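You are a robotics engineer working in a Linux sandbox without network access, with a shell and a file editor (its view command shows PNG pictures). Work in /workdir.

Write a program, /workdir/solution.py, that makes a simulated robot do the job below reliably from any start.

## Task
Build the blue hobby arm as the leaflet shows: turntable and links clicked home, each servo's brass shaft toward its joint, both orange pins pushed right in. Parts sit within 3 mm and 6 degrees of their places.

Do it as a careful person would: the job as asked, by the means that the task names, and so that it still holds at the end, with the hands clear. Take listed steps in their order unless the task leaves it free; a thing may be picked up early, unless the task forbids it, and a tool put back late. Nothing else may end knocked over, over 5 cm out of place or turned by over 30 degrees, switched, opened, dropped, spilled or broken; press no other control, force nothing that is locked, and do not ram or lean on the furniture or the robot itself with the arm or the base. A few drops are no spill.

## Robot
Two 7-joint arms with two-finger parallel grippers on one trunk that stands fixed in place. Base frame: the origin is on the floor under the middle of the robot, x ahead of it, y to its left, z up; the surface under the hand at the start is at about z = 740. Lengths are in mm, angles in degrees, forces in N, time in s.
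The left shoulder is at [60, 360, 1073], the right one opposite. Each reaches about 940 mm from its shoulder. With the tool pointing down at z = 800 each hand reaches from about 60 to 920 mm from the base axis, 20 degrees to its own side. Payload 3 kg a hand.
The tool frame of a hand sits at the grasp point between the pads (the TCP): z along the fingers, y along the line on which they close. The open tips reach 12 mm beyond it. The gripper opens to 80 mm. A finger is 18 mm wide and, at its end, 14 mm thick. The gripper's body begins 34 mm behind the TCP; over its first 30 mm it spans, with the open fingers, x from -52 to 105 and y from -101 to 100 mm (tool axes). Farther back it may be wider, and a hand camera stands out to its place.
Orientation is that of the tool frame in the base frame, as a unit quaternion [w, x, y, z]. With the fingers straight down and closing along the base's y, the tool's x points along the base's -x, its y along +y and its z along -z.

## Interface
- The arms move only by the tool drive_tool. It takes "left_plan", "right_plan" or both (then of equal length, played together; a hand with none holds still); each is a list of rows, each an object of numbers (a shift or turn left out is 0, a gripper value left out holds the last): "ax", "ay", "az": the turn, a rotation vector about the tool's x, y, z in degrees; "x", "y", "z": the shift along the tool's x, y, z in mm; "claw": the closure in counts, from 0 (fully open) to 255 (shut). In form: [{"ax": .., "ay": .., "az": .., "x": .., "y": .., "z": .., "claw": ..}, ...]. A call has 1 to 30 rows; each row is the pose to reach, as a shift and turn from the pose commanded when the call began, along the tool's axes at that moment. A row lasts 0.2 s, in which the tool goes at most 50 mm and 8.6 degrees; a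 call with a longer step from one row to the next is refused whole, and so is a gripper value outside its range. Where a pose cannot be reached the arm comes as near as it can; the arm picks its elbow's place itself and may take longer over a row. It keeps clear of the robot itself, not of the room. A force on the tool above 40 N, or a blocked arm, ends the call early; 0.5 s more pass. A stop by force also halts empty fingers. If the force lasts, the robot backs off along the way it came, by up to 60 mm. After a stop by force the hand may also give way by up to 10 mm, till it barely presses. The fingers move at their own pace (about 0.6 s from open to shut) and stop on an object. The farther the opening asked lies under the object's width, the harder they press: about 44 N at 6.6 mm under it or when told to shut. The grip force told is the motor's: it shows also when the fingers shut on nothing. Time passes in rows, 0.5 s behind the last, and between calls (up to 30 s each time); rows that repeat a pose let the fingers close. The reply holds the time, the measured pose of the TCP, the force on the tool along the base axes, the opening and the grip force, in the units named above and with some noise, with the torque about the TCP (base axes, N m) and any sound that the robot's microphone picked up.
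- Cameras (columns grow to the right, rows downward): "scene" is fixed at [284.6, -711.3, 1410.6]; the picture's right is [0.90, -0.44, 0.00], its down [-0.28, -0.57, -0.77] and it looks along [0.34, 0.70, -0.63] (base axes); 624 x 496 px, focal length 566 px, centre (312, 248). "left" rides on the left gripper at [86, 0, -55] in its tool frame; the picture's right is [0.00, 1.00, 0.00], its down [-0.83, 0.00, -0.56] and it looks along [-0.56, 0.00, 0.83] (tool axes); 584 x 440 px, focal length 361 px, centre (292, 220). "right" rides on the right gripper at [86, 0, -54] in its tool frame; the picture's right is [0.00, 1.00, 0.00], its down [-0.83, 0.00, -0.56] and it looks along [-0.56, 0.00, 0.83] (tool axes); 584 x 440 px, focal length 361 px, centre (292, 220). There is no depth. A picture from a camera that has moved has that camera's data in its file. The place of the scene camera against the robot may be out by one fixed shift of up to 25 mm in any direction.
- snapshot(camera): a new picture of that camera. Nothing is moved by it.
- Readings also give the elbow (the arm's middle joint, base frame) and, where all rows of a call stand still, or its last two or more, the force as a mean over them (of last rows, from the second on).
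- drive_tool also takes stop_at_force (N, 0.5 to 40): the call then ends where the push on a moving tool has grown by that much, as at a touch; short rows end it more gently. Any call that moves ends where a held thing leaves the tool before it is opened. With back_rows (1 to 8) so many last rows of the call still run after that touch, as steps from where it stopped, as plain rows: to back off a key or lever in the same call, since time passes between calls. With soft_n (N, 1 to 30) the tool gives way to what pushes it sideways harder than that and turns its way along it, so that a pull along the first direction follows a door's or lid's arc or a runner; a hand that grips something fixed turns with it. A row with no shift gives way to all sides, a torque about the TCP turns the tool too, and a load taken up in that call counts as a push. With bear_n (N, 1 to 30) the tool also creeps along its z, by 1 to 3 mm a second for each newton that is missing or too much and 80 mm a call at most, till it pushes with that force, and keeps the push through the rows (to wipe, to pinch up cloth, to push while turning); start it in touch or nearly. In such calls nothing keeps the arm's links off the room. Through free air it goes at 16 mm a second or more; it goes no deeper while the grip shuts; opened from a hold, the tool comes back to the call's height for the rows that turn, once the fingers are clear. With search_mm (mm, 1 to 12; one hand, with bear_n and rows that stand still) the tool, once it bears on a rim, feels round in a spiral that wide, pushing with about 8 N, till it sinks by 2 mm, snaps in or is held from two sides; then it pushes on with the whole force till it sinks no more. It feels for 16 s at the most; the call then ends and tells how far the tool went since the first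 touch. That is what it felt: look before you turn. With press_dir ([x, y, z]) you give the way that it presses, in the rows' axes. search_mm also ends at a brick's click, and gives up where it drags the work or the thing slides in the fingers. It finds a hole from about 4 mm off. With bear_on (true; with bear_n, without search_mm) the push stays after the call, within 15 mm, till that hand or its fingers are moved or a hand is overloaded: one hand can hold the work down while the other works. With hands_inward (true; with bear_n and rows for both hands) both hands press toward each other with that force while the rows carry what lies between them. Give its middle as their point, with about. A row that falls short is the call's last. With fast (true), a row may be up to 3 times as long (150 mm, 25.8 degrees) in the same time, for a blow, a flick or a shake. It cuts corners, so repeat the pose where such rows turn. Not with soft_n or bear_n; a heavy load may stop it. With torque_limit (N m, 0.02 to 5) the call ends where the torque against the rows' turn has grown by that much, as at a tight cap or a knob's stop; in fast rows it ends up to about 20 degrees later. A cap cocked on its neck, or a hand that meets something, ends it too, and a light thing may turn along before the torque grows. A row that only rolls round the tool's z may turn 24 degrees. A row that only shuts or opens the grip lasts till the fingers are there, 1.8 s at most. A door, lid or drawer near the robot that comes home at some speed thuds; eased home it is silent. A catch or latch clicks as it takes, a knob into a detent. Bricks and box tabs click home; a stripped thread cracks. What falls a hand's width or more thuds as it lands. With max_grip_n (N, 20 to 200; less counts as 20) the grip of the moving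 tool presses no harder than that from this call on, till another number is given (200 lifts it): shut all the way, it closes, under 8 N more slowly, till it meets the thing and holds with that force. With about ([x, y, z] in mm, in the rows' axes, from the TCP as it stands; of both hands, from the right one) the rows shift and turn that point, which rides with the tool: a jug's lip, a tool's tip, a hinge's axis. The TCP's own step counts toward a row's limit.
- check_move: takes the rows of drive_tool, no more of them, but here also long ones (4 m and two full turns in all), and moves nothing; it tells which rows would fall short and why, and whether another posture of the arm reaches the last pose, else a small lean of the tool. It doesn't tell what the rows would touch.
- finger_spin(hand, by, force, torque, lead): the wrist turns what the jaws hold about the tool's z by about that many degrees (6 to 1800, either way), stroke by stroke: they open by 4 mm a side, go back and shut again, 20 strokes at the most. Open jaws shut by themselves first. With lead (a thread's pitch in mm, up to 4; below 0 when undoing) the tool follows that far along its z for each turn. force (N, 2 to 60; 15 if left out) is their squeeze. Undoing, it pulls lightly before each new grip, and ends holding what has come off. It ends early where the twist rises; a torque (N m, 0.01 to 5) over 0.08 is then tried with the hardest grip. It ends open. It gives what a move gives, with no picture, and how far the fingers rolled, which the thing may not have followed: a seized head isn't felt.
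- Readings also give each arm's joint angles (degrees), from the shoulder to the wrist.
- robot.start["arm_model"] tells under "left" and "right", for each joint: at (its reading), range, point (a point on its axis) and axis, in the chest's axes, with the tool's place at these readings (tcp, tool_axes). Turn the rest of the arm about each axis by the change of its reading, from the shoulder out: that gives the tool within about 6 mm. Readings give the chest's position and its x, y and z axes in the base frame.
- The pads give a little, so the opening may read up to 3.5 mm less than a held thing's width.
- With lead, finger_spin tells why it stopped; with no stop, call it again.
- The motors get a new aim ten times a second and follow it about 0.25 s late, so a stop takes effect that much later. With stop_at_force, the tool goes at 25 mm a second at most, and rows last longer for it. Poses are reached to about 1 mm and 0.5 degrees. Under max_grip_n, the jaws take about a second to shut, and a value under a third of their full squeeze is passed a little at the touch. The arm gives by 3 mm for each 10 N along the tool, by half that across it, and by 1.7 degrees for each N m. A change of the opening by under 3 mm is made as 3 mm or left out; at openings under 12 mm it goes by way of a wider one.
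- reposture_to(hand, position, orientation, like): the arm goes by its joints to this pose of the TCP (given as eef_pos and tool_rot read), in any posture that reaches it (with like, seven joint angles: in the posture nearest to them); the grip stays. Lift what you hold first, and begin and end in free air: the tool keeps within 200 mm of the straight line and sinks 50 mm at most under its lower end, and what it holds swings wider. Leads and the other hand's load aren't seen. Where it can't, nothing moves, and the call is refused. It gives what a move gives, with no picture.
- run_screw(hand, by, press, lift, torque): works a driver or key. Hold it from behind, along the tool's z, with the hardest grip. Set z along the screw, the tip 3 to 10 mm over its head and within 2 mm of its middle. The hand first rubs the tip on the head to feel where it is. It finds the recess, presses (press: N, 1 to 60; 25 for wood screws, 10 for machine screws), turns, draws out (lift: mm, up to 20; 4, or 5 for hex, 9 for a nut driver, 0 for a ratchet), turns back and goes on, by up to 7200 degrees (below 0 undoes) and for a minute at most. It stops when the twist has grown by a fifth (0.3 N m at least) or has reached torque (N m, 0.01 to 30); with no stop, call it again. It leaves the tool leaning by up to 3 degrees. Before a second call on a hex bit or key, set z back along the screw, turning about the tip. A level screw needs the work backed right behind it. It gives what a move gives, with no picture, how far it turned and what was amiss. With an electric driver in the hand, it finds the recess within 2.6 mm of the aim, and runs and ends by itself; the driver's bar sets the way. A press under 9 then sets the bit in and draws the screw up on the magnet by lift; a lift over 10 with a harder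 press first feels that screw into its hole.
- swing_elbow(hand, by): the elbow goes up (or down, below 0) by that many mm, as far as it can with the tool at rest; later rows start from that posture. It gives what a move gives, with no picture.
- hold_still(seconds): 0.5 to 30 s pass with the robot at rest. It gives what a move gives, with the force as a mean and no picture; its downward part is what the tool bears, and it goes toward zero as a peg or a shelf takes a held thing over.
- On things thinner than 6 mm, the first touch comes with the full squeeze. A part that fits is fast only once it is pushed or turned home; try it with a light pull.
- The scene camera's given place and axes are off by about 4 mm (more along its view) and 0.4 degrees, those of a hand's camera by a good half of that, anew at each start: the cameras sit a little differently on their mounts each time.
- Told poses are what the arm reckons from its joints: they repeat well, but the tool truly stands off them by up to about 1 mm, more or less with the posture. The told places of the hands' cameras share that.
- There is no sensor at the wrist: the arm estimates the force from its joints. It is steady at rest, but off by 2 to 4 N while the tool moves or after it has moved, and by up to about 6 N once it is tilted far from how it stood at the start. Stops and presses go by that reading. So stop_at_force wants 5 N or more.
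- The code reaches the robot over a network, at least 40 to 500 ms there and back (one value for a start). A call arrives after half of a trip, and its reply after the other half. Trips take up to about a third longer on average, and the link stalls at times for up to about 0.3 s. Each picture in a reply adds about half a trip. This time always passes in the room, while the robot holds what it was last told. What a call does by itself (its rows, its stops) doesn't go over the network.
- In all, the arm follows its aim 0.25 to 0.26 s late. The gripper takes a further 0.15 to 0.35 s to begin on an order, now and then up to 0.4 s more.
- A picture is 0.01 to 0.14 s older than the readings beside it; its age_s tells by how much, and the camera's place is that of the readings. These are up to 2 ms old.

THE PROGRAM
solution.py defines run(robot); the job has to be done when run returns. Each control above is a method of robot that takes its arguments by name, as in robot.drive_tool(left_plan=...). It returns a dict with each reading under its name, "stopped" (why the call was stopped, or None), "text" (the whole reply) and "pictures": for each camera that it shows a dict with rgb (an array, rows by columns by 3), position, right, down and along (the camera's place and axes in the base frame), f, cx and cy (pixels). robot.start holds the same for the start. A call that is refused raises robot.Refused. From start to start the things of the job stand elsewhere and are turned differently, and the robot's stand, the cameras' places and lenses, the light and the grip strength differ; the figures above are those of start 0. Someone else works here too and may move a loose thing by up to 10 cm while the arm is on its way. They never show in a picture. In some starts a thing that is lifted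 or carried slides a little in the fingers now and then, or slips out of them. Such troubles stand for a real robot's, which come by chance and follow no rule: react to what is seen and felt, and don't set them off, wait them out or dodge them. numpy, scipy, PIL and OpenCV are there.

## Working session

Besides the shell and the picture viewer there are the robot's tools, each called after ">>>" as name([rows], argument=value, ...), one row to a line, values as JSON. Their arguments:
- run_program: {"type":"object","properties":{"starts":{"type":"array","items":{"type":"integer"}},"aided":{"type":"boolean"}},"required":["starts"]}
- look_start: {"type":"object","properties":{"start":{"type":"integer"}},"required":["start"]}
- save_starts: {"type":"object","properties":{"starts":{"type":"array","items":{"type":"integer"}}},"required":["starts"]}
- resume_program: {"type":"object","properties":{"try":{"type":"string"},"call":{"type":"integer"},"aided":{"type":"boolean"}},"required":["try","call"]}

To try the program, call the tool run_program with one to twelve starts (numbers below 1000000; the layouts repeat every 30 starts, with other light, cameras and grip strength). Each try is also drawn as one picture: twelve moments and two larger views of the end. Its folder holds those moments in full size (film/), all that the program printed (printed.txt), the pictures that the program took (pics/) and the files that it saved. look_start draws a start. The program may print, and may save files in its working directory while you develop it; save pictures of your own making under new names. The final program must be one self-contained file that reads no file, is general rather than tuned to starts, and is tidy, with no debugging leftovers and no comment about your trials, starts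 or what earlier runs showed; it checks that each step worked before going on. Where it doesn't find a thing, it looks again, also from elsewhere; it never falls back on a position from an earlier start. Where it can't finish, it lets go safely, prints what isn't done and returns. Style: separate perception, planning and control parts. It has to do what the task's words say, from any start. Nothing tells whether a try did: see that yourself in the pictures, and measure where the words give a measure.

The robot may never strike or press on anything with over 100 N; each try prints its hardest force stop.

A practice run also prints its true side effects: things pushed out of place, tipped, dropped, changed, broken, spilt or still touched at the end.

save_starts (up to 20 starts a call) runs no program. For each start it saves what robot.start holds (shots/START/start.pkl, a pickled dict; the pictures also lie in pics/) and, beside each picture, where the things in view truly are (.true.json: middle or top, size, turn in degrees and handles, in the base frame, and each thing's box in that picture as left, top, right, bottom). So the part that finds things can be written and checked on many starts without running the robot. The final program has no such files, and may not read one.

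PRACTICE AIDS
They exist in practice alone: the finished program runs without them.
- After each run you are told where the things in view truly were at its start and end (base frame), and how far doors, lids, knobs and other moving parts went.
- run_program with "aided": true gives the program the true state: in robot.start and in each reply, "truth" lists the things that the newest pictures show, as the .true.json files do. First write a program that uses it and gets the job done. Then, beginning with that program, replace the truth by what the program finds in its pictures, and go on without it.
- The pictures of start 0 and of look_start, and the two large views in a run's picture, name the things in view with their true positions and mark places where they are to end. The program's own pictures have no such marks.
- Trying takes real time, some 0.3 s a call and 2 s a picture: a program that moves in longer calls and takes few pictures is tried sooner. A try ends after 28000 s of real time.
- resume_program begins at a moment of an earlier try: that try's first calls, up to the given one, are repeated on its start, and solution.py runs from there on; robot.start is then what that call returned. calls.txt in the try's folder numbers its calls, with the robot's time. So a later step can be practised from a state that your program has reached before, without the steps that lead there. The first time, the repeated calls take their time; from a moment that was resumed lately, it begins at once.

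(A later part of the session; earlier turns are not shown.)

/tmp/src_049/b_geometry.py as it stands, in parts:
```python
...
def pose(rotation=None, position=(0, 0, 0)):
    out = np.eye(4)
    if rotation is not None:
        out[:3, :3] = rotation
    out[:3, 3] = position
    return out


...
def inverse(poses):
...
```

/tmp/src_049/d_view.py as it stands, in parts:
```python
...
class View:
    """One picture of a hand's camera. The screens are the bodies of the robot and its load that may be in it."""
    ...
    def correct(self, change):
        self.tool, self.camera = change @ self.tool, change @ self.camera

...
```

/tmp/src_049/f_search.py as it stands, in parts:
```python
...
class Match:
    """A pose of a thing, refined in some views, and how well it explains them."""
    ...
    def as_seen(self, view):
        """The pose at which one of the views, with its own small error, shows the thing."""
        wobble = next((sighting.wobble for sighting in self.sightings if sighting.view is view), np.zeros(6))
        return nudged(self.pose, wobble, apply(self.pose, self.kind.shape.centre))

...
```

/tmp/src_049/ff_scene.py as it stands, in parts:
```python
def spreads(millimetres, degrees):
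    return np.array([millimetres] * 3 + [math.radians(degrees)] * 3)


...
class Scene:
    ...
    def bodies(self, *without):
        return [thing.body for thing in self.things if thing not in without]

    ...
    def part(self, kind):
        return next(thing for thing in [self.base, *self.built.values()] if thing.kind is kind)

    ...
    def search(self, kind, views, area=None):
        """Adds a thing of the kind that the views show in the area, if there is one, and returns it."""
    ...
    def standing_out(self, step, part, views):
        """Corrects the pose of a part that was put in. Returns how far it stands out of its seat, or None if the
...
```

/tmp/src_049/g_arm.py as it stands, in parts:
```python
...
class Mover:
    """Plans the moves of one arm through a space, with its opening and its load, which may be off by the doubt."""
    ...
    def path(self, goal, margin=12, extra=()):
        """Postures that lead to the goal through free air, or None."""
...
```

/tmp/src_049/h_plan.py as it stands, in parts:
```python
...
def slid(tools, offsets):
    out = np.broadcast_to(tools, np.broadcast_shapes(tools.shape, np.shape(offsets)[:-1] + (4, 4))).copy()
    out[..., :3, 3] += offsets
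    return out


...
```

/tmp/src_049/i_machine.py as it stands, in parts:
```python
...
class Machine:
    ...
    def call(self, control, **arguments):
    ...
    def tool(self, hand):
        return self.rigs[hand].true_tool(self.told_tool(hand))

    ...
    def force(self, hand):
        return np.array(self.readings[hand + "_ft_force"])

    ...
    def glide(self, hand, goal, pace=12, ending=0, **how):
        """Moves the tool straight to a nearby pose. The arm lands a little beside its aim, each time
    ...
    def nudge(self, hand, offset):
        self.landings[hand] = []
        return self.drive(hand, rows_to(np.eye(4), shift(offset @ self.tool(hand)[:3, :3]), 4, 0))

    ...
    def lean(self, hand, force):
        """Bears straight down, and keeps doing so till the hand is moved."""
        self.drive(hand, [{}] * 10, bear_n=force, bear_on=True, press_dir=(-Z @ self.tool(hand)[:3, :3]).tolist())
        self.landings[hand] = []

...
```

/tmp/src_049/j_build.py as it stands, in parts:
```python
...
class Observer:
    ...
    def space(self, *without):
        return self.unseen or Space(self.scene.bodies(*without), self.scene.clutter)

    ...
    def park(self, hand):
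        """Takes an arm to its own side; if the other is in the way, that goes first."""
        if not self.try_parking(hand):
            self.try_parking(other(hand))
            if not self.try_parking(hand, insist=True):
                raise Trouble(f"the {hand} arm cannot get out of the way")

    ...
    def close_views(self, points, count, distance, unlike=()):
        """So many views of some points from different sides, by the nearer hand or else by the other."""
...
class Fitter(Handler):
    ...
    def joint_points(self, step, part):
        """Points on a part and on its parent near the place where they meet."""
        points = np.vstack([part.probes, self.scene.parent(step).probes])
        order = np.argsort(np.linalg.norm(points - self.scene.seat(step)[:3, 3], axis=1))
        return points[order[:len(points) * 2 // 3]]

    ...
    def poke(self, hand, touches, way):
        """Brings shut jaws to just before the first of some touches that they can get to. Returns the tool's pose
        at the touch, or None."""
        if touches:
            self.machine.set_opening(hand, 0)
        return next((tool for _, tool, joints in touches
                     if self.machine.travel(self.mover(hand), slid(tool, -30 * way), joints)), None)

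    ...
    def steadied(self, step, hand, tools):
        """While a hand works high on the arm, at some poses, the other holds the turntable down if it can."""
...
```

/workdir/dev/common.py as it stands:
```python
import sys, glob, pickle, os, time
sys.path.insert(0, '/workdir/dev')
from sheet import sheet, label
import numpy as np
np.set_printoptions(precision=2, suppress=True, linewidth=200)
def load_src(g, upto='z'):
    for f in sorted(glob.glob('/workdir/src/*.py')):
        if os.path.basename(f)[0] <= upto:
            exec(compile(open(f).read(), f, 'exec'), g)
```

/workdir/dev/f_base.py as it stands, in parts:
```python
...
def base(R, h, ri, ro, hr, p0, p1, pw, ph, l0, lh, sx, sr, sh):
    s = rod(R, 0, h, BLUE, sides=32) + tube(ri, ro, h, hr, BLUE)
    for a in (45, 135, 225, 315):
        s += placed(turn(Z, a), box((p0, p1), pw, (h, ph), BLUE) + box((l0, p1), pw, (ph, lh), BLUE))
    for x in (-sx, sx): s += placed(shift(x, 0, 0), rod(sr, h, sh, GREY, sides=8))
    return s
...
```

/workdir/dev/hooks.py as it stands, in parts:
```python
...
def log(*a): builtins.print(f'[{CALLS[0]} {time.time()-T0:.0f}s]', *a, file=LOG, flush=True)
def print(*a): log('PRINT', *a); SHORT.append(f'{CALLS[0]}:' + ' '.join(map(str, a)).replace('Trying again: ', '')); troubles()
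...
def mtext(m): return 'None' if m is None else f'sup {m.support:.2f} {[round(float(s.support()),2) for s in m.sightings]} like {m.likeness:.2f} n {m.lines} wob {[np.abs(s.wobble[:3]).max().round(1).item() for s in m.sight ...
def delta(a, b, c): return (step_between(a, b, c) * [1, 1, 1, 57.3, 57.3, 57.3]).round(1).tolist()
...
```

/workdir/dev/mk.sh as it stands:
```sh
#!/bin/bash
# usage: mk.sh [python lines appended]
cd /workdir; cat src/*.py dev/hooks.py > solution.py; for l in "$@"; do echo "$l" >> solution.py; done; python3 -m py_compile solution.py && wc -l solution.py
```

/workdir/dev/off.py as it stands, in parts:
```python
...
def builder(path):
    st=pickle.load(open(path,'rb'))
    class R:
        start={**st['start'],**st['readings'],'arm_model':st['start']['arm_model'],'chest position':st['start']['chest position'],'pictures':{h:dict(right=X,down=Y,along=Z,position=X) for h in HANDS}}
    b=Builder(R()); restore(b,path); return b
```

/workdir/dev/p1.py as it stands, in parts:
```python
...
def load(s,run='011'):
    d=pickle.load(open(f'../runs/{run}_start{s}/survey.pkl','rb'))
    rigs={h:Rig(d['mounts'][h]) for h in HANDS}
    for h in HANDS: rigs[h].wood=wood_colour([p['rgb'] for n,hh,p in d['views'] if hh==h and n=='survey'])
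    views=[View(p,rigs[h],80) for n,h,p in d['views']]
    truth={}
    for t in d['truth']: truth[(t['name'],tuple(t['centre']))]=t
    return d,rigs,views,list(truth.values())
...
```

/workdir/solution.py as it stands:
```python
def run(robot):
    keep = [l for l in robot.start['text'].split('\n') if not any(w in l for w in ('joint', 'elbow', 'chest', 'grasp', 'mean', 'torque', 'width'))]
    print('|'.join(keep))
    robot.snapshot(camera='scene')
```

```bash
cd /workdir; python3 - <<'E'
import glob,re,collections
d=collections.defaultdict(list)
for f in sorted(glob.glob('runs/04[0-9]_*/log.txt')+glob.glob('runs/050_*/log.txt')+glob.glob('runs/039_*/log.txt')):
    cur=None
    for l in open(f):
        m=re.search(r'PRESS (.*)',l)
        if m: cur=m.group(1)
        m=re.search(r'CREEP \S+ \[(.*)\] snap',l)
        if m and cur: d[cur].append(float(m.group(1).split(',')[2]))
for k,v in d.items(): print(k,len(v),sorted(v))
E
grep -n "FIT turntable" -A32 runs/050_start147/log.txt | cut -c1-150 | tail -22
```

```text
turntable 49 [-1.0, 17.4, 18.1, 18.2, 18.4, 18.4, 18.8, 18.8, 19.0, 19.1, 19.6, 19.6, 19.8, 19.8, 19.8, 19.9, 20.1, 20.1, 20.4, 20.4, 20.4, 20.4, 20.5, 20.5, 20.5, 20.6, 20.7, 20.8, 20.8, 20.9, 20.9, 21.0, 21.1, 21.4, 21.4, 21.6, 21.7, 21.8, 22.1, 22.1, 22.2, 22.2, 22.4, 22.9, 23.0, 23.1, 23.1, 23.4, 24.7]
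upper arm 51 [17.7, 17.9, 17.9, 18.0, 18.4, 18.9, 19.0, 19.4, 19.5, 19.7, 19.8, 20.2, 20.2, 20.2, 20.3, 20.3, 20.4, 20.5, 20.5, 20.5, 20.6, 20.7, 20.8, 20.9, 20.9, 21.0, 21.1, 21.2, 21.3, 21.3, 21.3, 21.4, 21.6, 21.6, 21.8, 21.8, 21.9, 22.0, 22.0, 22.1, 22.1, 22.1, 22.3, 22.4, 22.5, 22.6, 22.8, 22.8, 23.0, 23.7, 25.2]
forearm 50 [13.6, 15.1, 15.5, 15.5, 15.7, 16.1, 16.1, 16.2, 16.2, 16.3, 16.3, 16.5, 16.6, 16.7, 16.8, 17.0, 17.0, 17.0, 17.0, 17.1, 17.2, 17.4, 17.4, 17.4, 17.5, 17.5, 17.5, 17.6, 17.6, 17.8, 17.8, 17.9, 17.9, 18.1, 18.2, 18.4, 18.5, 18.5, 18.6, 18.6, 18.6, 18.8, 18.9, 19.1, 19.1, 19.2, 19.5, 19.6, 20.0, 21.9]
large servo 2 [21.8, 22.3]
141-[202 331s]     drive l {} [604.0, 17.4, 814.4] F [2.5, -0.7, -0.3] w 25.8 
142-[203 332s]     drive l {} [603.8, 17.4, 813.2] F [1.3, 0.0, -0.7] w 25.8 
143-[204 332s]     drive l {} [604.1, 17.3, 812.1] F [2.5, -1.1, -0.2] w 25.8 
144-[205 333s]     drive l {} [604.1, 17.4, 811.0] F [1.8, -1.5, 0.0] w 25.8 
145-[206 334s]     drive l {} [604.0, 17.4, 810.2] F [0.8, -1.4, 0.0] w 25.8 
146-[207 335s]     drive l {} [604.2, 17.3, 810.0] F [1.3, -1.8, 2.9] w 25.8 
147-[208 336s]     drive l {} [604.1, 17.5, 810.0] F [1.2, -1.7, 3.1] w 25.8 
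148-[209 337s]     drive l {} [604.2, 17.5, 809.9] F [0.3, -1.5, 5.6] w 25.8 
149-[210 337s]     drive l {} [604.3, 17.5, 809.9] F [0.5, -1.6, 5.5] w 25.8 
150-[211 338s]     drive l {} [604.4, 17.5, 809.9] F [-0.4, -1.3, 7.6] w 25.8 
151-[211 338s] CREEP 1.4/0.4 [-1.5, -0.4, 7.5] 
152-[212 339s]     drive l {} [604.1, 17.9, 810.0] F [1.5, -1.5, 0.3] w 39.8 
153-[213 340s]     drive l {'stop_at_force': 12} [604.3, 45.0, 854.4] F [2.1, -0.2, -0.7] w 39.8 
154-[221 348s] anchor base sup 0.78 [0.76, 0.8] like 0.85 n 653 wob [0.3, 0.4] [0.0, 0.0, -0.0, -0.0, 0.0, 0.0]
155-[221 348s] misplacement out/aside/angle [1.5  0.41 0.14]
156-[221 348s] PRESS turntable
157-[224 352s]     drive r {} [330.3, -579.7, 1129.6] F [0.5, -1.0, -1.2] w 0.0 
158-[226 353s] poke right (0, array([609.8,  15.1, 835.2]))
159-[227 353s] anchor base sup 0.79 [0.79] like 0.96 n 184 wob [0.3] [0.0, -0.0, 0.0, -0.0, 0.0, 0.0]
160-[228 354s]     drive r {} [608.8, 16.3, 849.6] F [-0.9, -1.4, 0.7] w 0.0 
161-[229 354s]     drive r {} [609.7, 15.5, 843.3] F [-0.3, -1.2, 0.6] w 0.0 
162-[230 355s]     drive r {} [609.6, 15.6, 838.3] F [-0.2, -1.3, 1.1] w 0.0 
```

```bash
cd /workdir; cat > dev/exp3.py <<'E'
def EXPERIMENT(b):
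    m = b.machine
    gone = np.zeros(3)
    for _ in range(8):
        r = m.nudge('right', -0.8 * Z); gone -= 0.8 * Z
        log('left', r['left_eef_pos'], r['left_ft_force'])
        if m.popped or r['stopped']: break
    r = m.nudge('right', -gone + 14 * Z); log('left', r['left_eef_pos'], r['left_ft_force'])
    m.glide('right', slid(m.tool('right'), 25 * Z), 6)
    r = m.call('hold_still', seconds=2); log('left', r['left_eef_pos'], r['left_ft_force'])
    m.call('snapshot', camera='left')
    for _ in range(7): m.nudge('left', 2 * Z)
    m.glide('left', slid(m.tool('left'), 25 * Z), 5)
    m.call('hold_still', seconds=2)
    m.call('snapshot', camera='left')
E
dev/mk.sh "RESUME='/workdir/runs/050_start147/cp901.pkl'" "$(cat dev/exp3.py)"
```

```text
2954 solution.py
```

>>> resume_program(try="049_start147", call=957)

```text
start 147: the program ran to its end; ended at 2108 s after 22 calls; force stops 0; side effects: none; picture: runs/057_start147/film.png
truly, at the start (base frame, mm): base motor middle [615.0, 213.0, 755.0], turned -37.0 degrees; ring bearing middle [492.0, 87.0, 745.0], turned -75.0 degrees; large servo middle [720.0, 138.0, 760.0], turned -3.0 degrees; small servo middle [528.0, -19.0, 752.0], turned -122.0 degrees; gripper palm middle [663.0, -329.0, 756.0], turned -68.0 degrees; gripper finger middle [474.0, -271.0, 749.0], turned 104.0 degrees; gripper finger middle [787.0, -229.0, 749.0], turned -91.0 degrees; joint pin middle [556.0, -59.0, 748.0], turned -92.0 degrees; joint pin middle [594.0, -175.0, 748.0], turned -70.0 degrees; turntable middle [516.0, 203.0, 766.0], turned 113.0 degrees; upper arm link middle [741.0, -23.0, 760.0], turned 160.0 degrees; forearm link middle [661.0, -198.0, 748.0], turned 85.0 degrees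; finger stand middle [565.0, -255.0, 747.0], turned -90.0 degrees; screw pack middle [555.0, 445.0, 748.0], turned -98.0 degrees; link stand middle [735.0, -135.0, 753.0], turned -90.0 degrees; target cup middle [545.0, -410.0, 762.0], turned 90.0 degrees
truly, at the end (base frame, mm): large servo middle [638.0, 15.0, 796.0], turned -90.0 degrees; small servo middle [633.0, -13.0, 887.0], turned -89.0 degrees; gripper palm middle [606.0, -106.0, 908.0], turned -89.0 degrees; gripper finger middle [474.0, -271.0, 749.0], turned 104.0 degrees; gripper finger middle [628.0, -131.0, 914.0], turned -90.0 degrees; joint pin middle [595.0, 15.0, 806.0], turned -91.0 degrees; joint pin middle [595.0, -14.0, 894.0], turned -88.0 degrees; turntable middle [620.0, 15.0, 796.0], turned -90.0 degrees; upper arm link middle [619.0, -2.0, 843.0], turned -89.0 degrees; forearm link middle [605.0, -61.0, 884.0], turned -89.0 degrees; link stand middle [735.0, -135.0, 753.0], turned -90.0 degrees; hobby arm leaflet middle [913.0, -51.0, 873.0], turned -91.0 degrees; finger stand middle [565.0, -255.0, 747.0], turned -90.0 degrees; target cup middle [545.0, -410.0, 762.0], turned 90.0 degrees; target cup middle [655.0, -410.0, 762.0], turned 90.0 degrees
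923 calls 28s;
```

```bash
cd /workdir; cut -c1-220 runs/057_start147/log.txt | head -130
```

```text
[902 4s]     drive r {} [601.7, -45.9, 917.4] F [0.1, 1.0, 28.5] w 0.0 
[902 4s] left [638.1, 45.7, 789.7] [-6.6, 1.2, 22.7]
[903 5s]     drive r {} [601.7, -45.9, 917.4] F [0.2, 1.2, 28.6] w 0.0 
[903 5s] left [638.1, 45.7, 789.7] [-6.6, 1.1, 22.6]
[904 7s]     drive r {} [601.7, -45.9, 917.4] F [-0.5, 0.5, 30.5] w 0.0 
[904 7s] left [638.1, 45.7, 789.7] [-6.5, 1.1, 22.5]
[905 9s]     drive r {} [601.7, -45.9, 917.4] F [-1.4, 0.0, 32.5] w 0.0 
[905 9s] left [638.1, 45.7, 789.7] [-6.4, 0.9, 22.4]
[906 10s]     drive r {} [601.7, -45.9, 917.4] F [-2.2, -0.6, 34.5] w 0.0 
[906 10s] left [638.1, 45.7, 789.7] [-6.2, 1.0, 22.4]
[907 12s]     drive r {} [601.8, -45.9, 917.3] F [-3.0, -1.1, 36.7] w 0.0 
[907 12s] left [638.1, 45.7, 789.7] [-6.0, 1.0, 22.2]
[908 13s]     drive r {} [601.8, -45.9, 917.3] F [-2.8, -1.1, 36.5] w 0.0 
[908 13s] left [638.1, 45.7, 789.7] [-6.2, 1.1, 22.3]
[909 15s]     drive r {} [601.8, -45.9, 917.3] F [-3.7, -1.9, 38.6] w 0.0 
[909 15s] left [638.1, 45.7, 789.7] [-5.9, 0.9, 22.0]
[910 17s]     drive r {} [599.4, -49.1, 917.7] F [1.2, -0.8, 1.9] w 0.0 
[910 17s] left [638.2, 45.7, 789.7] [-6.9, 1.2, 21.0]
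[911 19s]     drive r {} [599.1, -51.0, 940.3] F [-1.2, -1.3, -3.8] w 0.0 
[912 20s] left [638.2, 45.7, 789.6] [-6.8, 1.1, 20.9]
[914 22s]     drive l {} [638.2, 45.7, 789.7] F [-5.4, 0.5, 16.5] w 0.0 
[915 23s]     drive l {} [638.2, 45.6, 789.7] F [-3.9, -0.2, 11.7] w 0.0 
[916 24s]     drive l {} [638.2, 45.6, 789.7] F [-2.3, -0.8, 6.9] w 0.0 
[917 25s]     drive l {} [638.5, 45.5, 789.7] F [0.0, -1.9, 2.4] w 0.0 
[918 26s]     drive l {} [638.5, 45.6, 789.8] F [0.1, -2.0, 0.1] w 0.0 
[919 27s]     drive l {} [638.4, 45.4, 792.4] F [1.3, -1.4, -0.2] w 0.0 
[920 27s]     drive l {} [638.3, 45.3, 794.3] F [1.0, -1.5, -0.5] w 0.0 
[921 27s]     drive l {} [637.7, 45.6, 819.3] F [1.5, -0.6, -0.1] w 0.0 
```

```bash
cd /workdir; cat dev/replay.py dev/off.py; sed -n 1,60p src/d_view.py
```

```text
"""Views rebuilt from the pictures of a run."""
from common import *
load_src(globals())
import json
from PIL import Image
def pic(path):
    d=json.load(open(path[:-4]+'.json')); d['rgb']=np.array(Image.open(path).convert('RGB')); return d
def views_of(run, upto):
    files=sorted(glob.glob(f'/workdir/runs/{run}/pics/*_left.png')+glob.glob(f'/workdir/runs/{run}/pics/*_right.png'), key=lambda p:int(os.path.basename(p).split('_')[0]))
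    a=math.atan2(0.56,0.83)
    mount=pose(np.array([[0,1,0],[-math.cos(a),0,-math.sin(a)],[-math.sin(a),0,math.cos(a)]]).T,(86,0,-54.5))
    rigs={h:Rig(mount.copy()) for h in HANDS}; views=[]
    for f in files:
        n,h=os.path.basename(f)[:-4].split('_')
        if 0<int(n)<=upto: views.append(View(pic(f),rigs[h],80)); views[-1].n=int(n)
    for r in rigs.values(): r.wood=wood_colour([v.rgb for v in views if v.rig is r][:1])
    return views
"""Offline builder restored from a checkpoint."""
from common import *
load_src(globals())
_cwd=os.getcwd(); os.makedirs('/tmp/off',exist_ok=True); os.chdir('/tmp/off')
exec(open('/workdir/dev/hooks.py').read()); os.chdir(_cwd)
print=builtins.print
def log(*a): builtins.print(*a)
def builder(path):
    st=pickle.load(open(path,'rb'))
    class R:
        start={**st['start'],**st['readings'],'arm_model':st['start']['arm_model'],'chest position':st['start']['chest position'],'pictures':{h:dict(right=X,down=Y,along=Z,position=X) for h in HANDS}}
    b=Builder(R()); restore(b,path); return b


# ============================================================ PERCEPTION

GAMMA = 2.2


def told_camera(picture):
    """The pose of a picture's camera: x right, y down, z along."""
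    axes = np.array([picture["right"], picture["down"], picture["along"]]).T
    return pose(Rotation.from_matrix(axes).as_matrix(), picture["position"])


def wood_colour(pictures):
    """The table's colour in one camera's pictures."""
    pixels = np.vstack([picture[::4, ::4].reshape(-1, 3) for picture in pictures]).astype(float)
    red, green, blue = pixels.T
    return np.median(pixels[(red > 1.2 * blue) & (red < 1.4 * green) & (red > 60)], 0)


def widened(mask, pixels):
    size = 2 * round(pixels) + 1
    return cv2.dilate(mask.astype(np.uint8), cv2.getStructuringElement(cv2.MORPH_ELLIPSE, (size, size))) > 0


class Rig:
    """What is known of one hand: how its camera sits and shows the table's
    colour, and how far its arm's readings are off."""

    def __init__(self, told_mount):
        self.told_mount, self.mount, self.offset, self.wood = told_mount, told_mount.copy(), np.zeros(3), None

    def true_tool(self, told):
        return shift(-self.offset) @ told


class View:
    """One picture of a hand's camera. The screens are the bodies of the robot and its load that may be in it."""

    def __init__(self, picture, rig, opening, screens=()):
        self.rgb, self.focal, self.rig, self.opening = picture["rgb"], picture["f"], rig, round(opening)
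        self.centre = np.array([picture["cx"], picture["cy"]]) - 0.5
        self.height, self.width = self.rgb.shape[:2]
        self.told_tool, self.screens = told_camera(picture) @ inverse(rig.told_mount), list(screens)
        self.settle()

    def settle(self):
        """Takes over the rig's latest calibration."""
        self.tool = self.rig.true_tool(self.told_tool)
        self.camera = self.tool @ self.rig.mount

    def correct(self, change):
        self.tool, self.camera = change @ self.tool, change @ self.camera

    @property
    def eye(self):
        return self.camera[:3, 3]

    @property
    def jaws(self):
```

```bash
cd /workdir; cat src/e_fit.py; sed -n 60,178p src/d_view.py
```

```text
# How the pictures show each colour of the kit.
SHOWN_AS = {BLUE: (BLUE,), NAVY: (NAVY, BLACK), BLACK: (BLACK,), ORANGE: (ORANGE,), GREY: (GREY, WHITE, BLACK),
            WHITE: (WHITE, GREY), METAL: (WHITE, GREY), BRASS: (BRASS, ORANGE, WOOD)}
VIEW_WOBBLE = np.array([0.35] * 3 + [math.radians(0.12)] * 3)
FREE = np.array([30.0] * 3 + [0.5] * 3)
ON_TABLE = np.array([30, 30, 0.02, 1e-4, 1e-4, 0.5])


class Sighting:
    """The lines of a thing in one view. The view may be off by a little: its wobble."""

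    def __init__(self, view, kind, where, bodies):
        self.view, self.shape, self.wobble = view, kind.shape, np.zeros(6)
        self.points, self.tangents = view.lines(kind.shape, where, bodies)

    def match(self, where, reach):
        """Finds the picture's edges within reach (pixels) of the lines."""
        centre = apply(where, self.shape.centre)
        seen_at = nudged(where, self.wobble, centre)
        points = apply(seen_at, self.points)
        pixels, normals, gain = self.view.normals(points, self.tangents @ seen_at[:3, :3].T)
        self.rates = np.hstack([gain, np.cross(points - centre, gain)])
        self.misses, self.contrast = self.view.edges_near(pixels, normals, reach)
        self.offsets = self.misses + self.rates @ self.wobble
        self.tolerance = np.maximum(0.35 * np.linalg.norm(gain, axis=1), 0.8)

    def equations(self, step, reach, wobble):
        """The robust normal equations for a step of the thing, with the wobble worked out."""
        self.misses = self.offsets - self.rates @ (step + self.wobble)
        weights = np.clip((self.contrast - 2) / 14, 0, 1) / (1 + (self.misses / (0.25 * reach)) ** 2) ** 2
        weighted = self.rates.T * (weights / (0.3 * reach + 0.4) ** 2)
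        normal, right = weighted @ self.rates, weighted @ self.offsets
        yielding = np.linalg.inv(normal + np.diag(wobble ** -2))
        self.wobble = yielding @ (right - normal @ step)
        return normal - normal @ yielding @ normal, right - normal @ yielding @ right

    def support(self):
        """The share of the lines that lie on an edge."""
        return np.mean(np.clip((self.contrast - 2) / 4, 0, 1) * np.exp(-(self.misses / self.tolerance) ** 2))


def sightings(kind, where, views, bodies):
    found = [Sighting(view, kind, where, bodies) for view in views]
    return [sighting for sighting in found if len(sighting.points) >= 12]


def refine(kind, guess, views, bodies, slack=None, reach=3.0, wobble=VIEW_WOBBLE,
           shares=(1, 0.7, 0.5, 0.35, 0.2, 0)):
    """The pose that lays a thing's lines on the pictures' edges, and its sightings.
    The slack is how far the guess may be off (six spreads or their covariance), the reach is in mm."""
    slack = (ON_TABLE if kind.upright else FREE) if slack is None else slack
    stiffness = np.diag(slack ** -2.0) if slack.ndim == 1 else np.linalg.inv(slack)
    where, seen, moved = guess, [], np.inf
    for share in shares:
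        centre = apply(where, kind.shape.centre)
        if moved > 1.2:
            seen, moved = sightings(kind, where, views, bodies), 0
        if not seen:
            return guess, []
        reaches = [max(share * reach * s.view.focal / np.linalg.norm(centre - s.view.eye), 1.5) for s in seen]
        for sighting, pixels in zip(seen, reaches):
            sighting.match(where, pixels)
        step, back = np.zeros(6), step_between(where, guess, centre)
        for ease in (3, 1.5, 1):
            normals, rights = zip(*[s.equations(step, ease * pixels, wobble) for s, pixels in zip(seen, reaches)])
            step = np.linalg.solve(sum(normals) + stiffness, sum(rights) + stiffness @ back)
        where = nudged(where, step, centre)
        moved += np.linalg.norm(step[:3]) + np.linalg.norm(step[3:]) * kind.shape.radius
    return where, seen


def evidence(seen):
    """The share of the lines in some sightings that fits, and their count."""
    counts = [len(sighting.points) for sighting in seen]
    return sum(sighting.support() * count for sighting, count in zip(seen, counts)) / max(sum(counts), 1), sum(counts)


def likeness(kind, where, views, bodies):
    """How much of a thing's visible surface has the right colour in the pictures; small patches count for more."""
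    points, normals, colours = kind.patches
    right, seen = np.zeros(len(points)), np.zeros(len(points))
    for view in views:
        facing = (unit(apply(inverse(where), view.eye) - points) * normals).sum(1)
        telling = (facing > 0.2) & ((colours != METAL) | (normals @ where[2, :3] > 0.6))
        telling[telling] = view.shows(kind.shape, where, points[telling], bodies)
        shown = view.at(view.colours, view.project(apply(where, points))[0])
        fits = sum((colours == colour) & np.isin(shown, SHOWN_AS[colour]) for colour in set(colours))
        right, seen = right + telling * facing * fits, seen + telling * facing
    right, seen = np.bincount(colours, right), np.bincount(colours, seen) + 1e-9
    return float(np.average(right / seen, weights=np.sqrt(seen)))


def calibrate(base, views):
    """Finds how the cameras sit and how far the arms' readings are off, from views of the base. Returns the share
    of its lines that then fit."""
    rigs = list(dict.fromkeys(view.rig for view in views))
    rig_slack = np.array([2, 2, 4] + [math.radians(0.25)] * 3 + [0.6] * 3)
    stiffness = np.diag(np.concatenate([ON_TABLE] + [rig_slack] * len(rigs)) ** -2.0)
    for reach in (*np.geomspace(24, 0.6, 30), 0):
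        seen, maps, reaches = sightings(BASE, base.pose, views, []), [], []
        for sighting in seen:
            view, first = sighting.view, 6 + 9 * rigs.index(sighting.view.rig)
            axes, lever = view.camera[:3, :3], base.centre - view.eye
            rates = np.eye(6, len(stiffness))
            rates[:3, first:first + 9] = np.hstack([-axes, -np.cross(axes.T, lever).T, np.eye(3)])
            rates[3:, first + 3:first + 6] = -axes
            maps.append(rates)
            reaches.append(max(reach * view.focal / np.linalg.norm(lever), 2))
            sighting.match(base.pose, reaches[-1])
        back = np.concatenate([np.zeros(6)] + [
            [*step_between(inverse(rig.told_mount), inverse(rig.mount), np.zeros(3)), *-rig.offset] for rig in rigs])
        step = np.zeros(len(stiffness))
        for ease in (3, 1.5, 1):
            normal, right = stiffness.copy(), stiffness @ back
            for sighting, rates, pixels in zip(seen, maps, reaches):
                own_normal, own_right = sighting.equations(rates @ step, ease * pixels, VIEW_WOBBLE)
                normal, right = normal + rates.T @ own_normal @ rates, right + rates.T @ own_right
            step = np.linalg.solve(normal, right)
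        base.pose = nudged(base.pose, step[:6], base.centre)
        for rig, change in zip(rigs, step[6:].reshape(-1, 9)):
            rig.mount, rig.offset = rig.mount @ nudged(np.eye(4), change[:6], np.zeros(3)), rig.offset + change[6:]
        for view in views:
            view.settle()
    return evidence(seen)[0]
    def jaws(self):
        return jaw_shape(self.opening), self.tool

    @cached_property
    def light(self):
        """The smoothed picture in linear light, where edges lie at their true places."""
        return cv2.GaussianBlur((self.rgb.astype(np.float32) / 255) ** GAMMA, (0, 0), 0.7)

    @cached_property
    def colours(self):
        """The colour class of every pixel, judged against the table's colour."""
        logs = np.log(cv2.GaussianBlur(self.rgb.astype(np.float32), (0, 0), 0.8) + 6) - np.log(self.rig.wood + 6)
        red, blue, level = logs[..., 0] - logs[..., 1], logs[..., 2] - logs[..., 1], logs[..., 1]
        rules = [(BLUE, (red < -0.38) & (blue > 0.3)), (NAVY, (blue > 0.5) & (red < 0.1)),
                 (ORANGE, (red > 0.2) & (red < 0.9) & (blue < -0.3)), (OTHER, (np.abs(red) > 0.38) | (blue > 0.5)),
                 (BRASS, blue < -0.28), (BLACK, level < -0.85), (WOOD, red - blue > -0.19), (WHITE, level > 0.1)]
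        return np.select([rule for _, rule in rules], [colour for colour, _ in rules], GREY).astype(np.uint8)

    @cached_property
    def clear(self):
        """The pixels that the robot does not hide."""
        return ~widened(self.silhouette([self.jaws] + self.screens), 7)

    @cached_property
    def scale(self):
        """The size of every pixel near the table; 0 where its ray does not go down."""
        pixels = np.stack(np.meshgrid(np.arange(self.width), np.arange(self.height)), -1)
        sinking = -self.rays(pixels)[..., 2].astype(np.float32)
        return np.where(sinking > 0.15, (self.eye[2] - TABLE - 10) / self.focal / np.maximum(sinking, 0.15), 0)

    def project(self, points):
        local = (points - self.eye) @ self.camera[:3, :3]
        depth = np.maximum(local[..., 2], 1.0)
        return local[..., :2] / depth[..., None] * self.focal + self.centre, depth

    def rays(self, pixels):
        flat = (pixels - self.centre) / self.focal
        return np.concatenate([flat, np.ones(flat.shape[:-1] + (1,))], -1) @ self.camera[:3, :3].T

    def covers(self, pixels, border=0):
        return ((pixels[..., 0] >= border) & (pixels[..., 0] <= self.width - 1 - border)
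                & (pixels[..., 1] >= border) & (pixels[..., 1] <= self.height - 1 - border))

    def at(self, image, pixels):
        columns, rows = np.clip(np.rint(pixels), 0, (self.width - 1, self.height - 1)).astype(int).T
        return image[rows, columns]

    def on_level(self, image, corner, cell, counts):
        """An image as it falls on a level grid with its first cell at the corner."""
        lens = np.array([[self.focal, 0, self.centre[0]], [0, self.focal, self.centre[1]], Z])
        mapping = lens @ self.camera[:3, :3].T @ np.array([cell * X, cell * Y, corner - self.eye]).T
        return cv2.warpPerspective(image, mapping, tuple(counts), flags=cv2.INTER_NEAREST | cv2.WARP_INVERSE_MAP)

    def silhouette(self, bodies):
        mask = np.zeros((self.height, self.width), np.uint8)
        for shape, where in bodies:
            into_camera = inverse(self.camera) @ where
            for solid in shape.solids:
                corners = apply(into_camera, solid.corners)
                front, behind = corners[corners[:, 2] >= 10], corners[corners[:, 2] < 10]
                if len(front) and len(behind):
                    way = behind - front[:, None]
                    cuts = front[:, None] + way * (10 - front[:, None, 2:]) / way[..., 2:]
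                    front = np.vstack([front, cuts.reshape(-1, 3)])
                if len(front):
                    pixels = front[:, :2] / front[:, 2:] * self.focal + self.centre
                    cv2.fillConvexPoly(mask, cv2.convexHull(np.rint(pixels * 4).astype(np.int32)), 1, shift=2)
        return mask > 0

    def shows(self, shape, where, points, bodies):
        """Which points on a shape (in its frame) are in the picture and hidden by nothing."""
        world = apply(where, points)
        seen = self.covers(self.project(world)[0], 3)
        for body, place, shrink in ([(shape, where, 0.15), (*self.jaws, -1.2)]
                                    + [(*screen, -1.5) for screen in self.screens] + [(*b, 0.1) for b in bodies]):
            eye, local = apply(inverse(place), self.eye), apply(inverse(place), world[seen])
            way = unit(local - eye)
            near = np.linalg.norm(np.cross(body.centre - eye, way), axis=1) < body.radius + 2
            if near.any():
                seen[np.flatnonzero(seen)[near]] = body.hits(eye, local[near], shrink)[0] > 1
        return seen

    def lines(self, shape, where, bodies):
        """Points and tangents (in the shape's frame) of the lines that it shows in this picture."""
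        eye = apply(inverse(where), self.eye)
        stride = max(1, round(1.8 * np.linalg.norm(eye - shape.centre) / self.focal))
        points, tangents = [np.vstack(pair)[::stride] for pair in zip(shape.creases, shape.contours(eye))]
        end_on = np.abs((unit(points - eye) * tangents).sum(1)) > 0.97
        seen = self.shows(shape, where, points, bodies) & ~end_on
        return points[seen], tangents[seen]

    def normals(self, points, tangents):
        """Pixels of points on lines, the lines' normals in the picture, and how
        a point's shift in space moves it along that normal (pixels per mm)."""
        pixels, depth = self.project(points)
        along = unit(self.project(points + 0.1 * tangents)[0] - pixels)
        normals = np.stack([-along[:, 1], along[:, 0]], 1)
        tilt = -(normals * (pixels - self.centre)).sum(1)
        gain = np.column_stack([normals * self.focal, tilt]) / depth[:, None]
        return pixels, normals, gain @ self.camera[:3, :3].T

    def edges_near(self, pixels, normals, reach):
        """Offset along each normal of the likeliest edge, and its contrast per pixel."""
        span = math.ceil(2 * reach) + 2
        steps = np.arange(-span, span + 1) / 2
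        along = np.stack([normals[:, 1], -normals[:, 0]], 1)
        line = pixels[:, None] + normals[:, None] * steps[:, None]
        profile = sum(cv2.remap(self.light, (line + side * along[:, None]).astype(np.float32), None,
                                cv2.INTER_LINEAR, borderMode=cv2.BORDER_REPLICATE) for side in (-1.2, 0, 1.2)) / 3
        slope = np.linalg.norm(profile[:, 2:] - profile[:, :-2], axis=2)
        levels = 255 * profile ** (1 / GAMMA)
        contrast = np.linalg.norm(levels[:, 3:-1] - levels[:, 1:-3], axis=2)
        before, here, after = slope[:, :-2], slope[:, 1:-1], slope[:, 2:]
        places = steps[2:-2]
        merit = np.where((here >= before) & (here > after), np.sqrt(contrast) * np.exp(-(places / reach) ** 2), 0)
        rows, best = np.arange(len(pixels)), merit.argmax(1)
        before, here, after = before[rows, best], here[rows, best], after[rows, best]
        fine = 0.25 * (before - after) / np.minimum(before - 2 * here + after, -1e-9)
        return places[best] + np.clip(fine, -0.5, 0.5), np.where(merit[rows, best] > 0, contrast[rows, best], 0)
```

```bash
cd /workdir/dev; export OMP_NUM_THREADS=1 OPENBLAS_NUM_THREADS=1; cat > q7.py <<'E'
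from off import *
import json
b=builder('/workdir/runs/050_start147/cp901.pkl'); sc=b.scene
def pic(path):
    d=json.load(open(path[:-4]+'.json')); d['rgb']=np.array(Image.open(path).convert('RGB')); return d
import sys
for run,names in (('049_start147',['916_right','917_left','951_right','977_right','998_right']),('051_start147',None)):
  if names is None: names=sorted([os.path.basename(p)[:-4] for p in glob.glob(f'/workdir/runs/{run}/pics/*t.png')],key=lambda n:int(n.split('_')[0]))[-9:-6]
  for n in names:
    h=n.split('_')[1]; v=View(pic(f'/workdir/runs/{run}/pics/{n}.png'),b.machine.rigs[h],54 if n=='916_right' else 0)
    print(run,n)
    m=Match(BASE,sc.base.pose,[v],sc.bodies(sc.base),slack=spreads(.02,.02),wobble=ARM_WOBBLE)
    print('   base',mtext(m))
    if m.lines>60: v.correct(m.pose@inverse(m.as_seen(v)))
    for k in (TURNTABLE,UPPER_ARM,FOREARM,PALM):
        t=sc.part(k); m=Match(k,t.pose,[v],sc.bodies(t),slack=spreads(1.5,2),wobble=NO_WOBBLE)
        print('  ',k.name,mtext(m),delta(t.pose,m.pose,t.centre))
E
python3 q7.py
```

```text
049_start147 916_right
   base sup 0.83 [0.83] like 0.71 n 117 wob [0.3]
   turntable sup 0.78 [0.78] like 1.00 n 383 wob [0.0] [-0.3, -0.5, 0.2, -0.1, -0.2, 0.2]
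   upper arm sup 0.80 [0.8] like 0.96 n 201 wob [0.0] [0.1, 0.1, -0.4, 0.2, -0.3, 0.5]
   forearm sup 0.90 [0.9] like 1.00 n 191 wob [0.0] [0.9, -0.2, -0.9, -0.3, -0.2, 0.0]
   gripper palm sup 0.71 [0.71] like 0.79 n 503 wob [0.0] [0.9, 0.2, -0.4, 0.3, 0.8, 1.2]
049_start147 917_left
   base sup 0.00 [] like 0.00 n 0 wob []
   turntable sup 0.53 [0.53] like 1.00 n 34 wob [0.0] [0.0, -0.2, 0.1, -0.4, -0.1, -0.1]
   upper arm sup 0.75 [0.75] like 1.00 n 423 wob [0.0] [0.0, 0.0, 0.2, -0.9, -0.2, 0.7]
   forearm sup 0.60 [0.6] like 1.00 n 256 wob [0.0] [0.7, 0.5, 0.3, 1.2, -0.3, 0.8]
   gripper palm sup 0.58 [0.58] like 0.56 n 275 wob [0.0] [1.0, 0.1, -0.3, 0.2, 0.4, 1.1]
049_start147 951_right
   base sup 0.91 [0.91] like 0.87 n 144 wob [0.6]
   turntable sup 0.64 [0.64] like 1.00 n 143 wob [0.0] [-0.0, -0.6, -0.1, 0.2, 0.2, 0.8]
   upper arm sup 0.34 [0.34] like 0.61 n 229 wob [0.0] [0.5, -0.2, -0.6, -1.5, -0.7, 0.0]
   forearm sup 0.45 [0.45] like 1.00 n 111 wob [0.0] [-0.5, -0.4, 0.5, 1.1, -0.8, 0.6]
   gripper palm sup 0.00 [] like 0.00 n 0 wob [] [0.0, 0.0, -0.0, 0.0, 0.0, 0.0]
049_start147 977_right
   base sup 0.79 [0.79] like 0.72 n 198 wob [0.6]
   turntable sup 0.71 [0.71] like 0.88 n 408 wob [0.0] [-0.2, -0.3, -0.3, -0.0, -0.2, 0.2]
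   upper arm sup 0.32 [0.32] like 0.69 n 317 wob [0.0] [-0.6, -1.3, -0.3, 0.5, -0.3, 1.3]
   forearm sup 0.62 [0.62] like 1.00 n 283 wob [0.0] [-0.1, -0.5, -2.4, -0.1, 0.0, -1.6]
   gripper palm sup 0.32 [0.32] like 0.50 n 228 wob [0.0] [0.3, -0.4, 0.2, -0.7, -0.4, -0.1]
049_start147 998_right
   base sup 0.75 [0.75] like 0.98 n 76 wob [0.4]
   turntable sup 0.63 [0.63] like 1.00 n 274 wob [0.0] [-0.2, 0.1, 0.1, -0.6, -0.9, 0.6]
   upper arm sup 0.81 [0.81] like 0.87 n 100 wob [0.0] [-0.1, -0.1, 0.7, 0.2, -0.1, 0.1]
   forearm sup 0.81 [0.81] like 1.00 n 190 wob [0.0] [-0.0, 0.8, 0.5, 0.1, 0.6, -0.2]
   gripper palm sup 0.76 [0.76] like 0.72 n 425 wob [0.0] [-0.3, -0.0, 0.6, -0.1, 0.9, -0.3]
051_start147 953_left
   base sup 0.94 [0.94] like 0.89 n 118 wob [0.3]
   turntable sup 0.70 [0.7] like 1.00 n 85 wob [0.0] [0.2, -0.4, -0.1, 0.2, 0.1, -0.1]
   upper arm sup 0.77 [0.77] like 0.94 n 221 wob [0.0] [-0.1, -0.0, -0.4, 0.1, 0.1, 0.6]
   forearm sup 0.93 [0.93] like 1.00 n 95 wob [0.0] [0.6, -0.8, -1.0, 0.6, -0.1, 0.1]
   gripper palm sup 0.00 [] like 0.00 n 0 wob [] [0.0, 0.0, -0.0, 0.0, 0.0, 0.0]
051_start147 981_right
   base sup 0.82 [0.82] like 0.63 n 197 wob [0.6]
   turntable sup 0.67 [0.67] like 0.96 n 415 wob [0.0] [-0.2, -0.2, -0.5, -0.1, -0.1, 0.2]
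   upper arm sup 0.75 [0.75] like 0.84 n 314 wob [0.0] [0.0, -0.1, -0.2, 0.1, -0.5, 0.8]
   forearm sup 0.78 [0.78] like 1.00 n 271 wob [0.0] [1.1, -0.3, -1.4, -0.2, 0.4, 0.1]
   gripper palm sup 0.62 [0.62] like 0.73 n 238 wob [0.0] [0.2, 0.2, -0.7, 0.4, 1.3, -0.8]
051_start147 1004_right
   base sup 0.83 [0.83] like 0.78 n 76 wob [0.4]
   turntable sup 0.64 [0.64] like 1.00 n 295 wob [0.0] [-0.2, -0.1, -0.1, -0.5, -0.5, 0.3]
   upper arm sup 0.74 [0.74] like 1.00 n 126 wob [0.0] [1.0, 0.3, -0.8, 0.1, -1.0, 0.2]
   forearm sup 0.78 [0.78] like 1.00 n 174 wob [0.0] [0.8, -0.3, -0.1, 0.3, -3.4, 0.2]
   gripper palm sup 0.77 [0.77] like 0.71 n 403 wob [0.0] [0.6, 0.2, -0.3, -0.1, 0.9, -0.3]
```

```bash
cd /workdir; cat > dev/exp3.py <<'E'
def EXPERIMENT(b):
    m = b.machine
    b.park('right')
    turntable = b.scene.part(TURNTABLE)
    mover = b.mover('left', turntable)
    touches = b.planner.touches(mover, turntable, HOLD_DOWN_SPOTS[0], -Z, 0)
    touch = b.poke('left', touches, -Z)
    m.glide('left', slid(touch, 4 * Z), 5)
    for f in (16, 20, 22, 24, 26, 28, 30):
        m.lean('left', f)
        if 'snap' in m.readings['text']: SHORT.append(f'snap at {f}'); break
    m.glide('left', slid(touch, 38 * Z), 5)
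E
dev/mk.sh "RESUME='/workdir/runs/050_start147/cp253.pkl'" "$(cat dev/exp3.py)"; grep -n "def touches" -A28 src/h_plan.py
```

```text
2951 solution.py
293:    def touches(self, mover, thing, buttons, way, depth):
294-        """Costs, poses and postures with which shut jaws touch one of some points of a thing (which is not in the
295-        mover's space) and can push it on by a depth; the best first."""
296-        axes = Rotation.align_vectors([way], [Z])[0].as_matrix()
297-        aims = list(product(apply(thing.pose, buttons), range(0, 360, 15), range(-75, 76, 15)))
298-        tools = np.array([pose(axes, point) @ turn(Z, heading) @ turn(Y, tilt) @ shift(8.8 * np.sign(tilt), 0, -11.7)
299-                          for point, heading, tilt in aims])
300-        costs, room = np.array([abs(tilt) / 60 for _, _, tilt in aims]), np.full(len(aims), np.inf)
301-        space, with_thing = mover.space, mover.space.plus(thing.body)
302-        for where, on in ((with_thing, -8), (with_thing, -30), (with_thing, -18), (space, depth + 1)):
303-            room = np.minimum(room, where.hand_room(slid(tools, on * way), 0))
304-            tools, costs, room = tools[room > 0], costs[room > 0], room[room > 0]
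305-            if not len(tools):
306-                return []
307-        joints, strains = Mover(mover.arm, space, mover.arm.home, 0).postures(tools)
308-        costs += crowding(room) + strains
309-        return [(costs[i], tools[i], joints[i]) for i in np.argsort(costs)[:12] if np.isfinite(costs[i])
310-                and follows(mover.arm, space, joints[i], slid(tools[i], np.array([[-30], [depth + 5]]) * way))]
311-
312-    def lookouts(self, mover, mount, points, distance, unlike=()):
313-        """Poses and postures from which a hand's camera sees some points well, and not from
314-        the same side as some other eyes; the best first."""
315-        middle = points.mean(0)
316-        aims = list(product(range(0, 360, 20), (22, 38, 54, 70), (1, 1.3, 1.8, 2.5)))
317-        ways = np.array([sight(heading, dip) for heading, dip, _ in aims])
318-        eyes = middle - ways * distance * np.array(aims)[:, 2:]
319-        tools = np.array([look_pose(mount, eye, heading, dip) for eye, (heading, dip, _) in zip(eyes, aims)])
320-        costs = crowding(mover.room(tools) - 10) + 1.5 * np.log(np.array(aims)[:, 2])
321-        for eye in unlike:
```

>>> resume_program(try="050_start147", call=221)

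```text
start 147: the program ran to its end; ended at 578 s after 12 calls; force stops 0; side effects: none; picture: runs/058_start147/film.png
truly, at the start (base frame, mm): base motor middle [615.0, 213.0, 755.0], turned -37.0 degrees; ring bearing middle [492.0, 87.0, 745.0], turned -75.0 degrees; large servo middle [720.0, 138.0, 760.0], turned -3.0 degrees; small servo middle [528.0, -19.0, 752.0], turned -122.0 degrees; gripper palm middle [663.0, -329.0, 756.0], turned -68.0 degrees; gripper finger middle [474.0, -271.0, 749.0], turned 104.0 degrees; gripper finger middle [787.0, -229.0, 749.0], turned -91.0 degrees; joint pin middle [556.0, -59.0, 748.0], turned -92.0 degrees; joint pin middle [594.0, -175.0, 748.0], turned -70.0 degrees; turntable middle [516.0, 203.0, 766.0], turned 113.0 degrees; upper arm link middle [741.0, -23.0, 760.0], turned 160.0 degrees; forearm link middle [661.0, -198.0, 748.0], turned 85.0 degrees; finger stand middle [565.0, -255.0, 747.0], turned -90.0 degrees; screw pack middle [555.0, 445.0, 748.0], turned -98.0 degrees; link stand middle [735.0, -135.0, 753.0], turned -90.0 degrees; target cup middle [545.0, -410.0, 762.0], turned 90.0 degrees
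truly, at the end (base frame, mm): small servo middle [434.0, -76.0, 752.0], turned -120.0 degrees; gripper palm middle [663.0, -329.0, 756.0], turned -68.0 degrees; gripper finger middle [474.0, -271.0, 749.0], turned 104.0 degrees; gripper finger middle [787.0, -229.0, 749.0], turned -91.0 degrees; joint pin middle [556.0, -59.0, 748.0], turned -92.0 degrees; joint pin middle [594.0, -175.0, 748.0], turned -70.0 degrees; turntable middle [620.0, 15.0, 797.0], turned -90.0 degrees; upper arm link middle [362.0, 16.0, 759.0], turned 30.0 degrees; forearm link middle [661.0, -198.0, 748.0], turned 85.0 degrees; link stand middle [735.0, -135.0, 753.0], turned -90.0 degrees; hobby arm leaflet middle [913.0, -51.0, 873.0], turned -91.0 degrees; finger stand middle [565.0, -255.0, 747.0], turned -90.0 degrees; target cup middle [545.0, -490.0, 762.0], turned 90.0 degrees
truly, parts that move: white spares box right front ear turns from 90 (shut) to 0 (open) degrees: -0 at the start, -0 to -0 on the way, -0 at the end; white spares box right side turns from 90 (shut) to 0 (open) degrees: -0 at the start, -0 to -0 on the way, -0 at the end; white spares box right back ear turns from 90 (shut) to 0 (open) degrees: 0 at the start, 0 to 0 on the way, 0 at the end
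265 calls 147s;
```

```bash
cd /workdir; cut -c1-220 runs/058_start147/log.txt | head -130
```

```text
[254 135s]     drive l {} [612.9, 48.7, 845.9] F [2.2, -0.5, -0.3] w 0.0 
[256 136s] poke left (0, array([619.8,  43.8, 787.9]))
[257 136s]     drive l {} [619.7, 43.6, 791.9] F [1.4, 0.0, -0.6] w 0.0 
[258 137s]     drive l {'bear_n': 16} [620.3, 42.9, 788.3] F [-4.1, 2.8, 16.5] w 0.0 
[259 138s]     drive l {'bear_n': 20} [620.4, 42.8, 788.2] F [-5.9, 3.9, 20.6] w 0.0 
[260 139s]     drive l {'bear_n': 22} [620.5, 42.8, 788.1] F [-6.7, 4.3, 22.9] w 0.0 
[261 141s]     drive l {'bear_n': 24} [620.5, 42.9, 788.1] F [-5.7, 3.4, 24.0] w 0.0 
[262 142s]     drive l {'bear_n': 26} [620.5, 42.8, 788.0] F [-6.4, 3.9, 25.9] w 0.0 
[263 144s]     drive l {'bear_n': 28} [620.6, 42.8, 788.0] F [-7.3, 4.5, 28.0] w 0.0 
[264 146s]     drive l {'bear_n': 30} [620.7, 42.7, 788.0] F [-8.3, 5.0, 30.1] w 0.0 
[265 147s]     drive l {} [619.0, 44.1, 810.4] F [0.7, -0.8, -0.3] w 0.0 
```

```bash
cd /workdir; cat > dev/exp4.py <<'E'
def sabotage(b, way_on_part, button, limit=16):
    m, step = b.machine, STEPS[10]
    part = b.scene.built[step]
    way = part.pose[:3, :3] @ np.array(way_on_part, float)
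    b.park('left')
    touches = b.planner.touches(Mover(m.arms['right'], b.space(part), m.arms['right'].home, 0), part, np.array([button], float), way, 2)
    touch = b.poke('right', touches, way)
    with b.steadied(step, 'right', [touch]):
        for before in (14, 8, 3): m.glide('right', slid(touch, -before * way), 4)
        un, gone = m.force('right'), np.zeros(3)
        for _ in range(25):
            m.nudge('right', 0.8 * way); gone += 0.8 * way
            if m.popped or -(m.force('right') - un) @ way > limit: break
        SHORT.append(f'sabotage {m.popped} {(m.force("right") - un).round(1)}')
        m.nudge('right', -gone); m.glide('right', slid(touch, -30 * way), 6)
def report(b):
    built = b.scene.built
    for step in [s for s in STEPS if s.click]:
        views = b.close_views(b.joint_points(step, built[step]), 2, 170, [])
        out = b.scene.standing_out(step, built[step], views)
        log('OUT', step.kind.name, out); SHORT.append(f'{step.kind.name} {out}')
E
dev/mk.sh "RESUME='/workdir/runs/050_start147/cp901.pkl'" "$(cat dev/exp4.py)" "def EXPERIMENT(b): sabotage(b, (0,0,-1), (0,0,25.3)); b.click_again(); SHORT.append(f'popped {b.machine.popped}'); report(b)"
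```

```text
2961 solution.py
```

>>> resume_program(try="049_start147", call=882)

```text
start 147: the program ran to its end; ended at 2200 s after 122 calls; force stops 0; side effects: none; picture: runs/059_start147/film.png
truly, at the start (base frame, mm): base motor middle [615.0, 213.0, 755.0], turned -37.0 degrees; ring bearing middle [492.0, 87.0, 745.0], turned -75.0 degrees; large servo middle [720.0, 138.0, 760.0], turned -3.0 degrees; small servo middle [528.0, -19.0, 752.0], turned -122.0 degrees; gripper palm middle [663.0, -329.0, 756.0], turned -68.0 degrees; gripper finger middle [474.0, -271.0, 749.0], turned 104.0 degrees; gripper finger middle [787.0, -229.0, 749.0], turned -91.0 degrees; joint pin middle [556.0, -59.0, 748.0], turned -92.0 degrees; joint pin middle [594.0, -175.0, 748.0], turned -70.0 degrees; turntable middle [516.0, 203.0, 766.0], turned 113.0 degrees; upper arm link middle [741.0, -23.0, 760.0], turned 160.0 degrees; forearm link middle [661.0, -198.0, 748.0], turned 85.0 degrees; finger stand middle [565.0, -255.0, 747.0], turned -90.0 degrees; screw pack middle [555.0, 445.0, 748.0], turned -98.0 degrees; link stand middle [735.0, -135.0, 753.0], turned -90.0 degrees; target cup middle [545.0, -410.0, 762.0], turned 90.0 degrees
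truly, at the end (base frame, mm): large servo middle [638.0, 15.0, 796.0], turned -89.0 degrees; small servo middle [632.0, -13.0, 887.0], turned -90.0 degrees; gripper palm middle [603.0, -106.0, 908.0], turned -91.0 degrees; gripper finger middle [474.0, -271.0, 749.0], turned 104.0 degrees; gripper finger middle [625.0, -132.0, 914.0], turned -91.0 degrees; joint pin middle [594.0, 14.0, 806.0], turned -89.0 degrees; joint pin middle [591.0, -13.0, 894.0], turned -92.0 degrees; turntable middle [620.0, 15.0, 796.0], turned -90.0 degrees; upper arm link middle [619.0, -2.0, 843.0], turned -90.0 degrees; forearm link middle [604.0, -61.0, 884.0], turned -90.0 degrees; link stand middle [735.0, -135.0, 753.0], turned -90.0 degrees; finger stand middle [565.0, -255.0, 747.0], turned -90.0 degrees; hobby arm leaflet middle [913.0, -51.0, 873.0], turned -91.0 degrees; target cup middle [545.0, -410.0, 762.0], turned 90.0 degrees; target cup middle [655.0, -410.0, 762.0], turned 90.0 degrees
truly, parts that move: white spares box right side turns from 90 (shut) to 0 (open) degrees: -0 at the start, -0 to -0 on the way, -0 at the end; white spares box right back ear turns from 90 (shut) to 0 (open) degrees: 0 at the start, 0 to 0 on the way, 0 at the end
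1023 calls 140s; sabotage True [0.7 0.2 0. ]; RECLICK; popped False; turntable 0.2977905395514533; upper arm -0.08243922952365779; forearm 0.090604807140231
```

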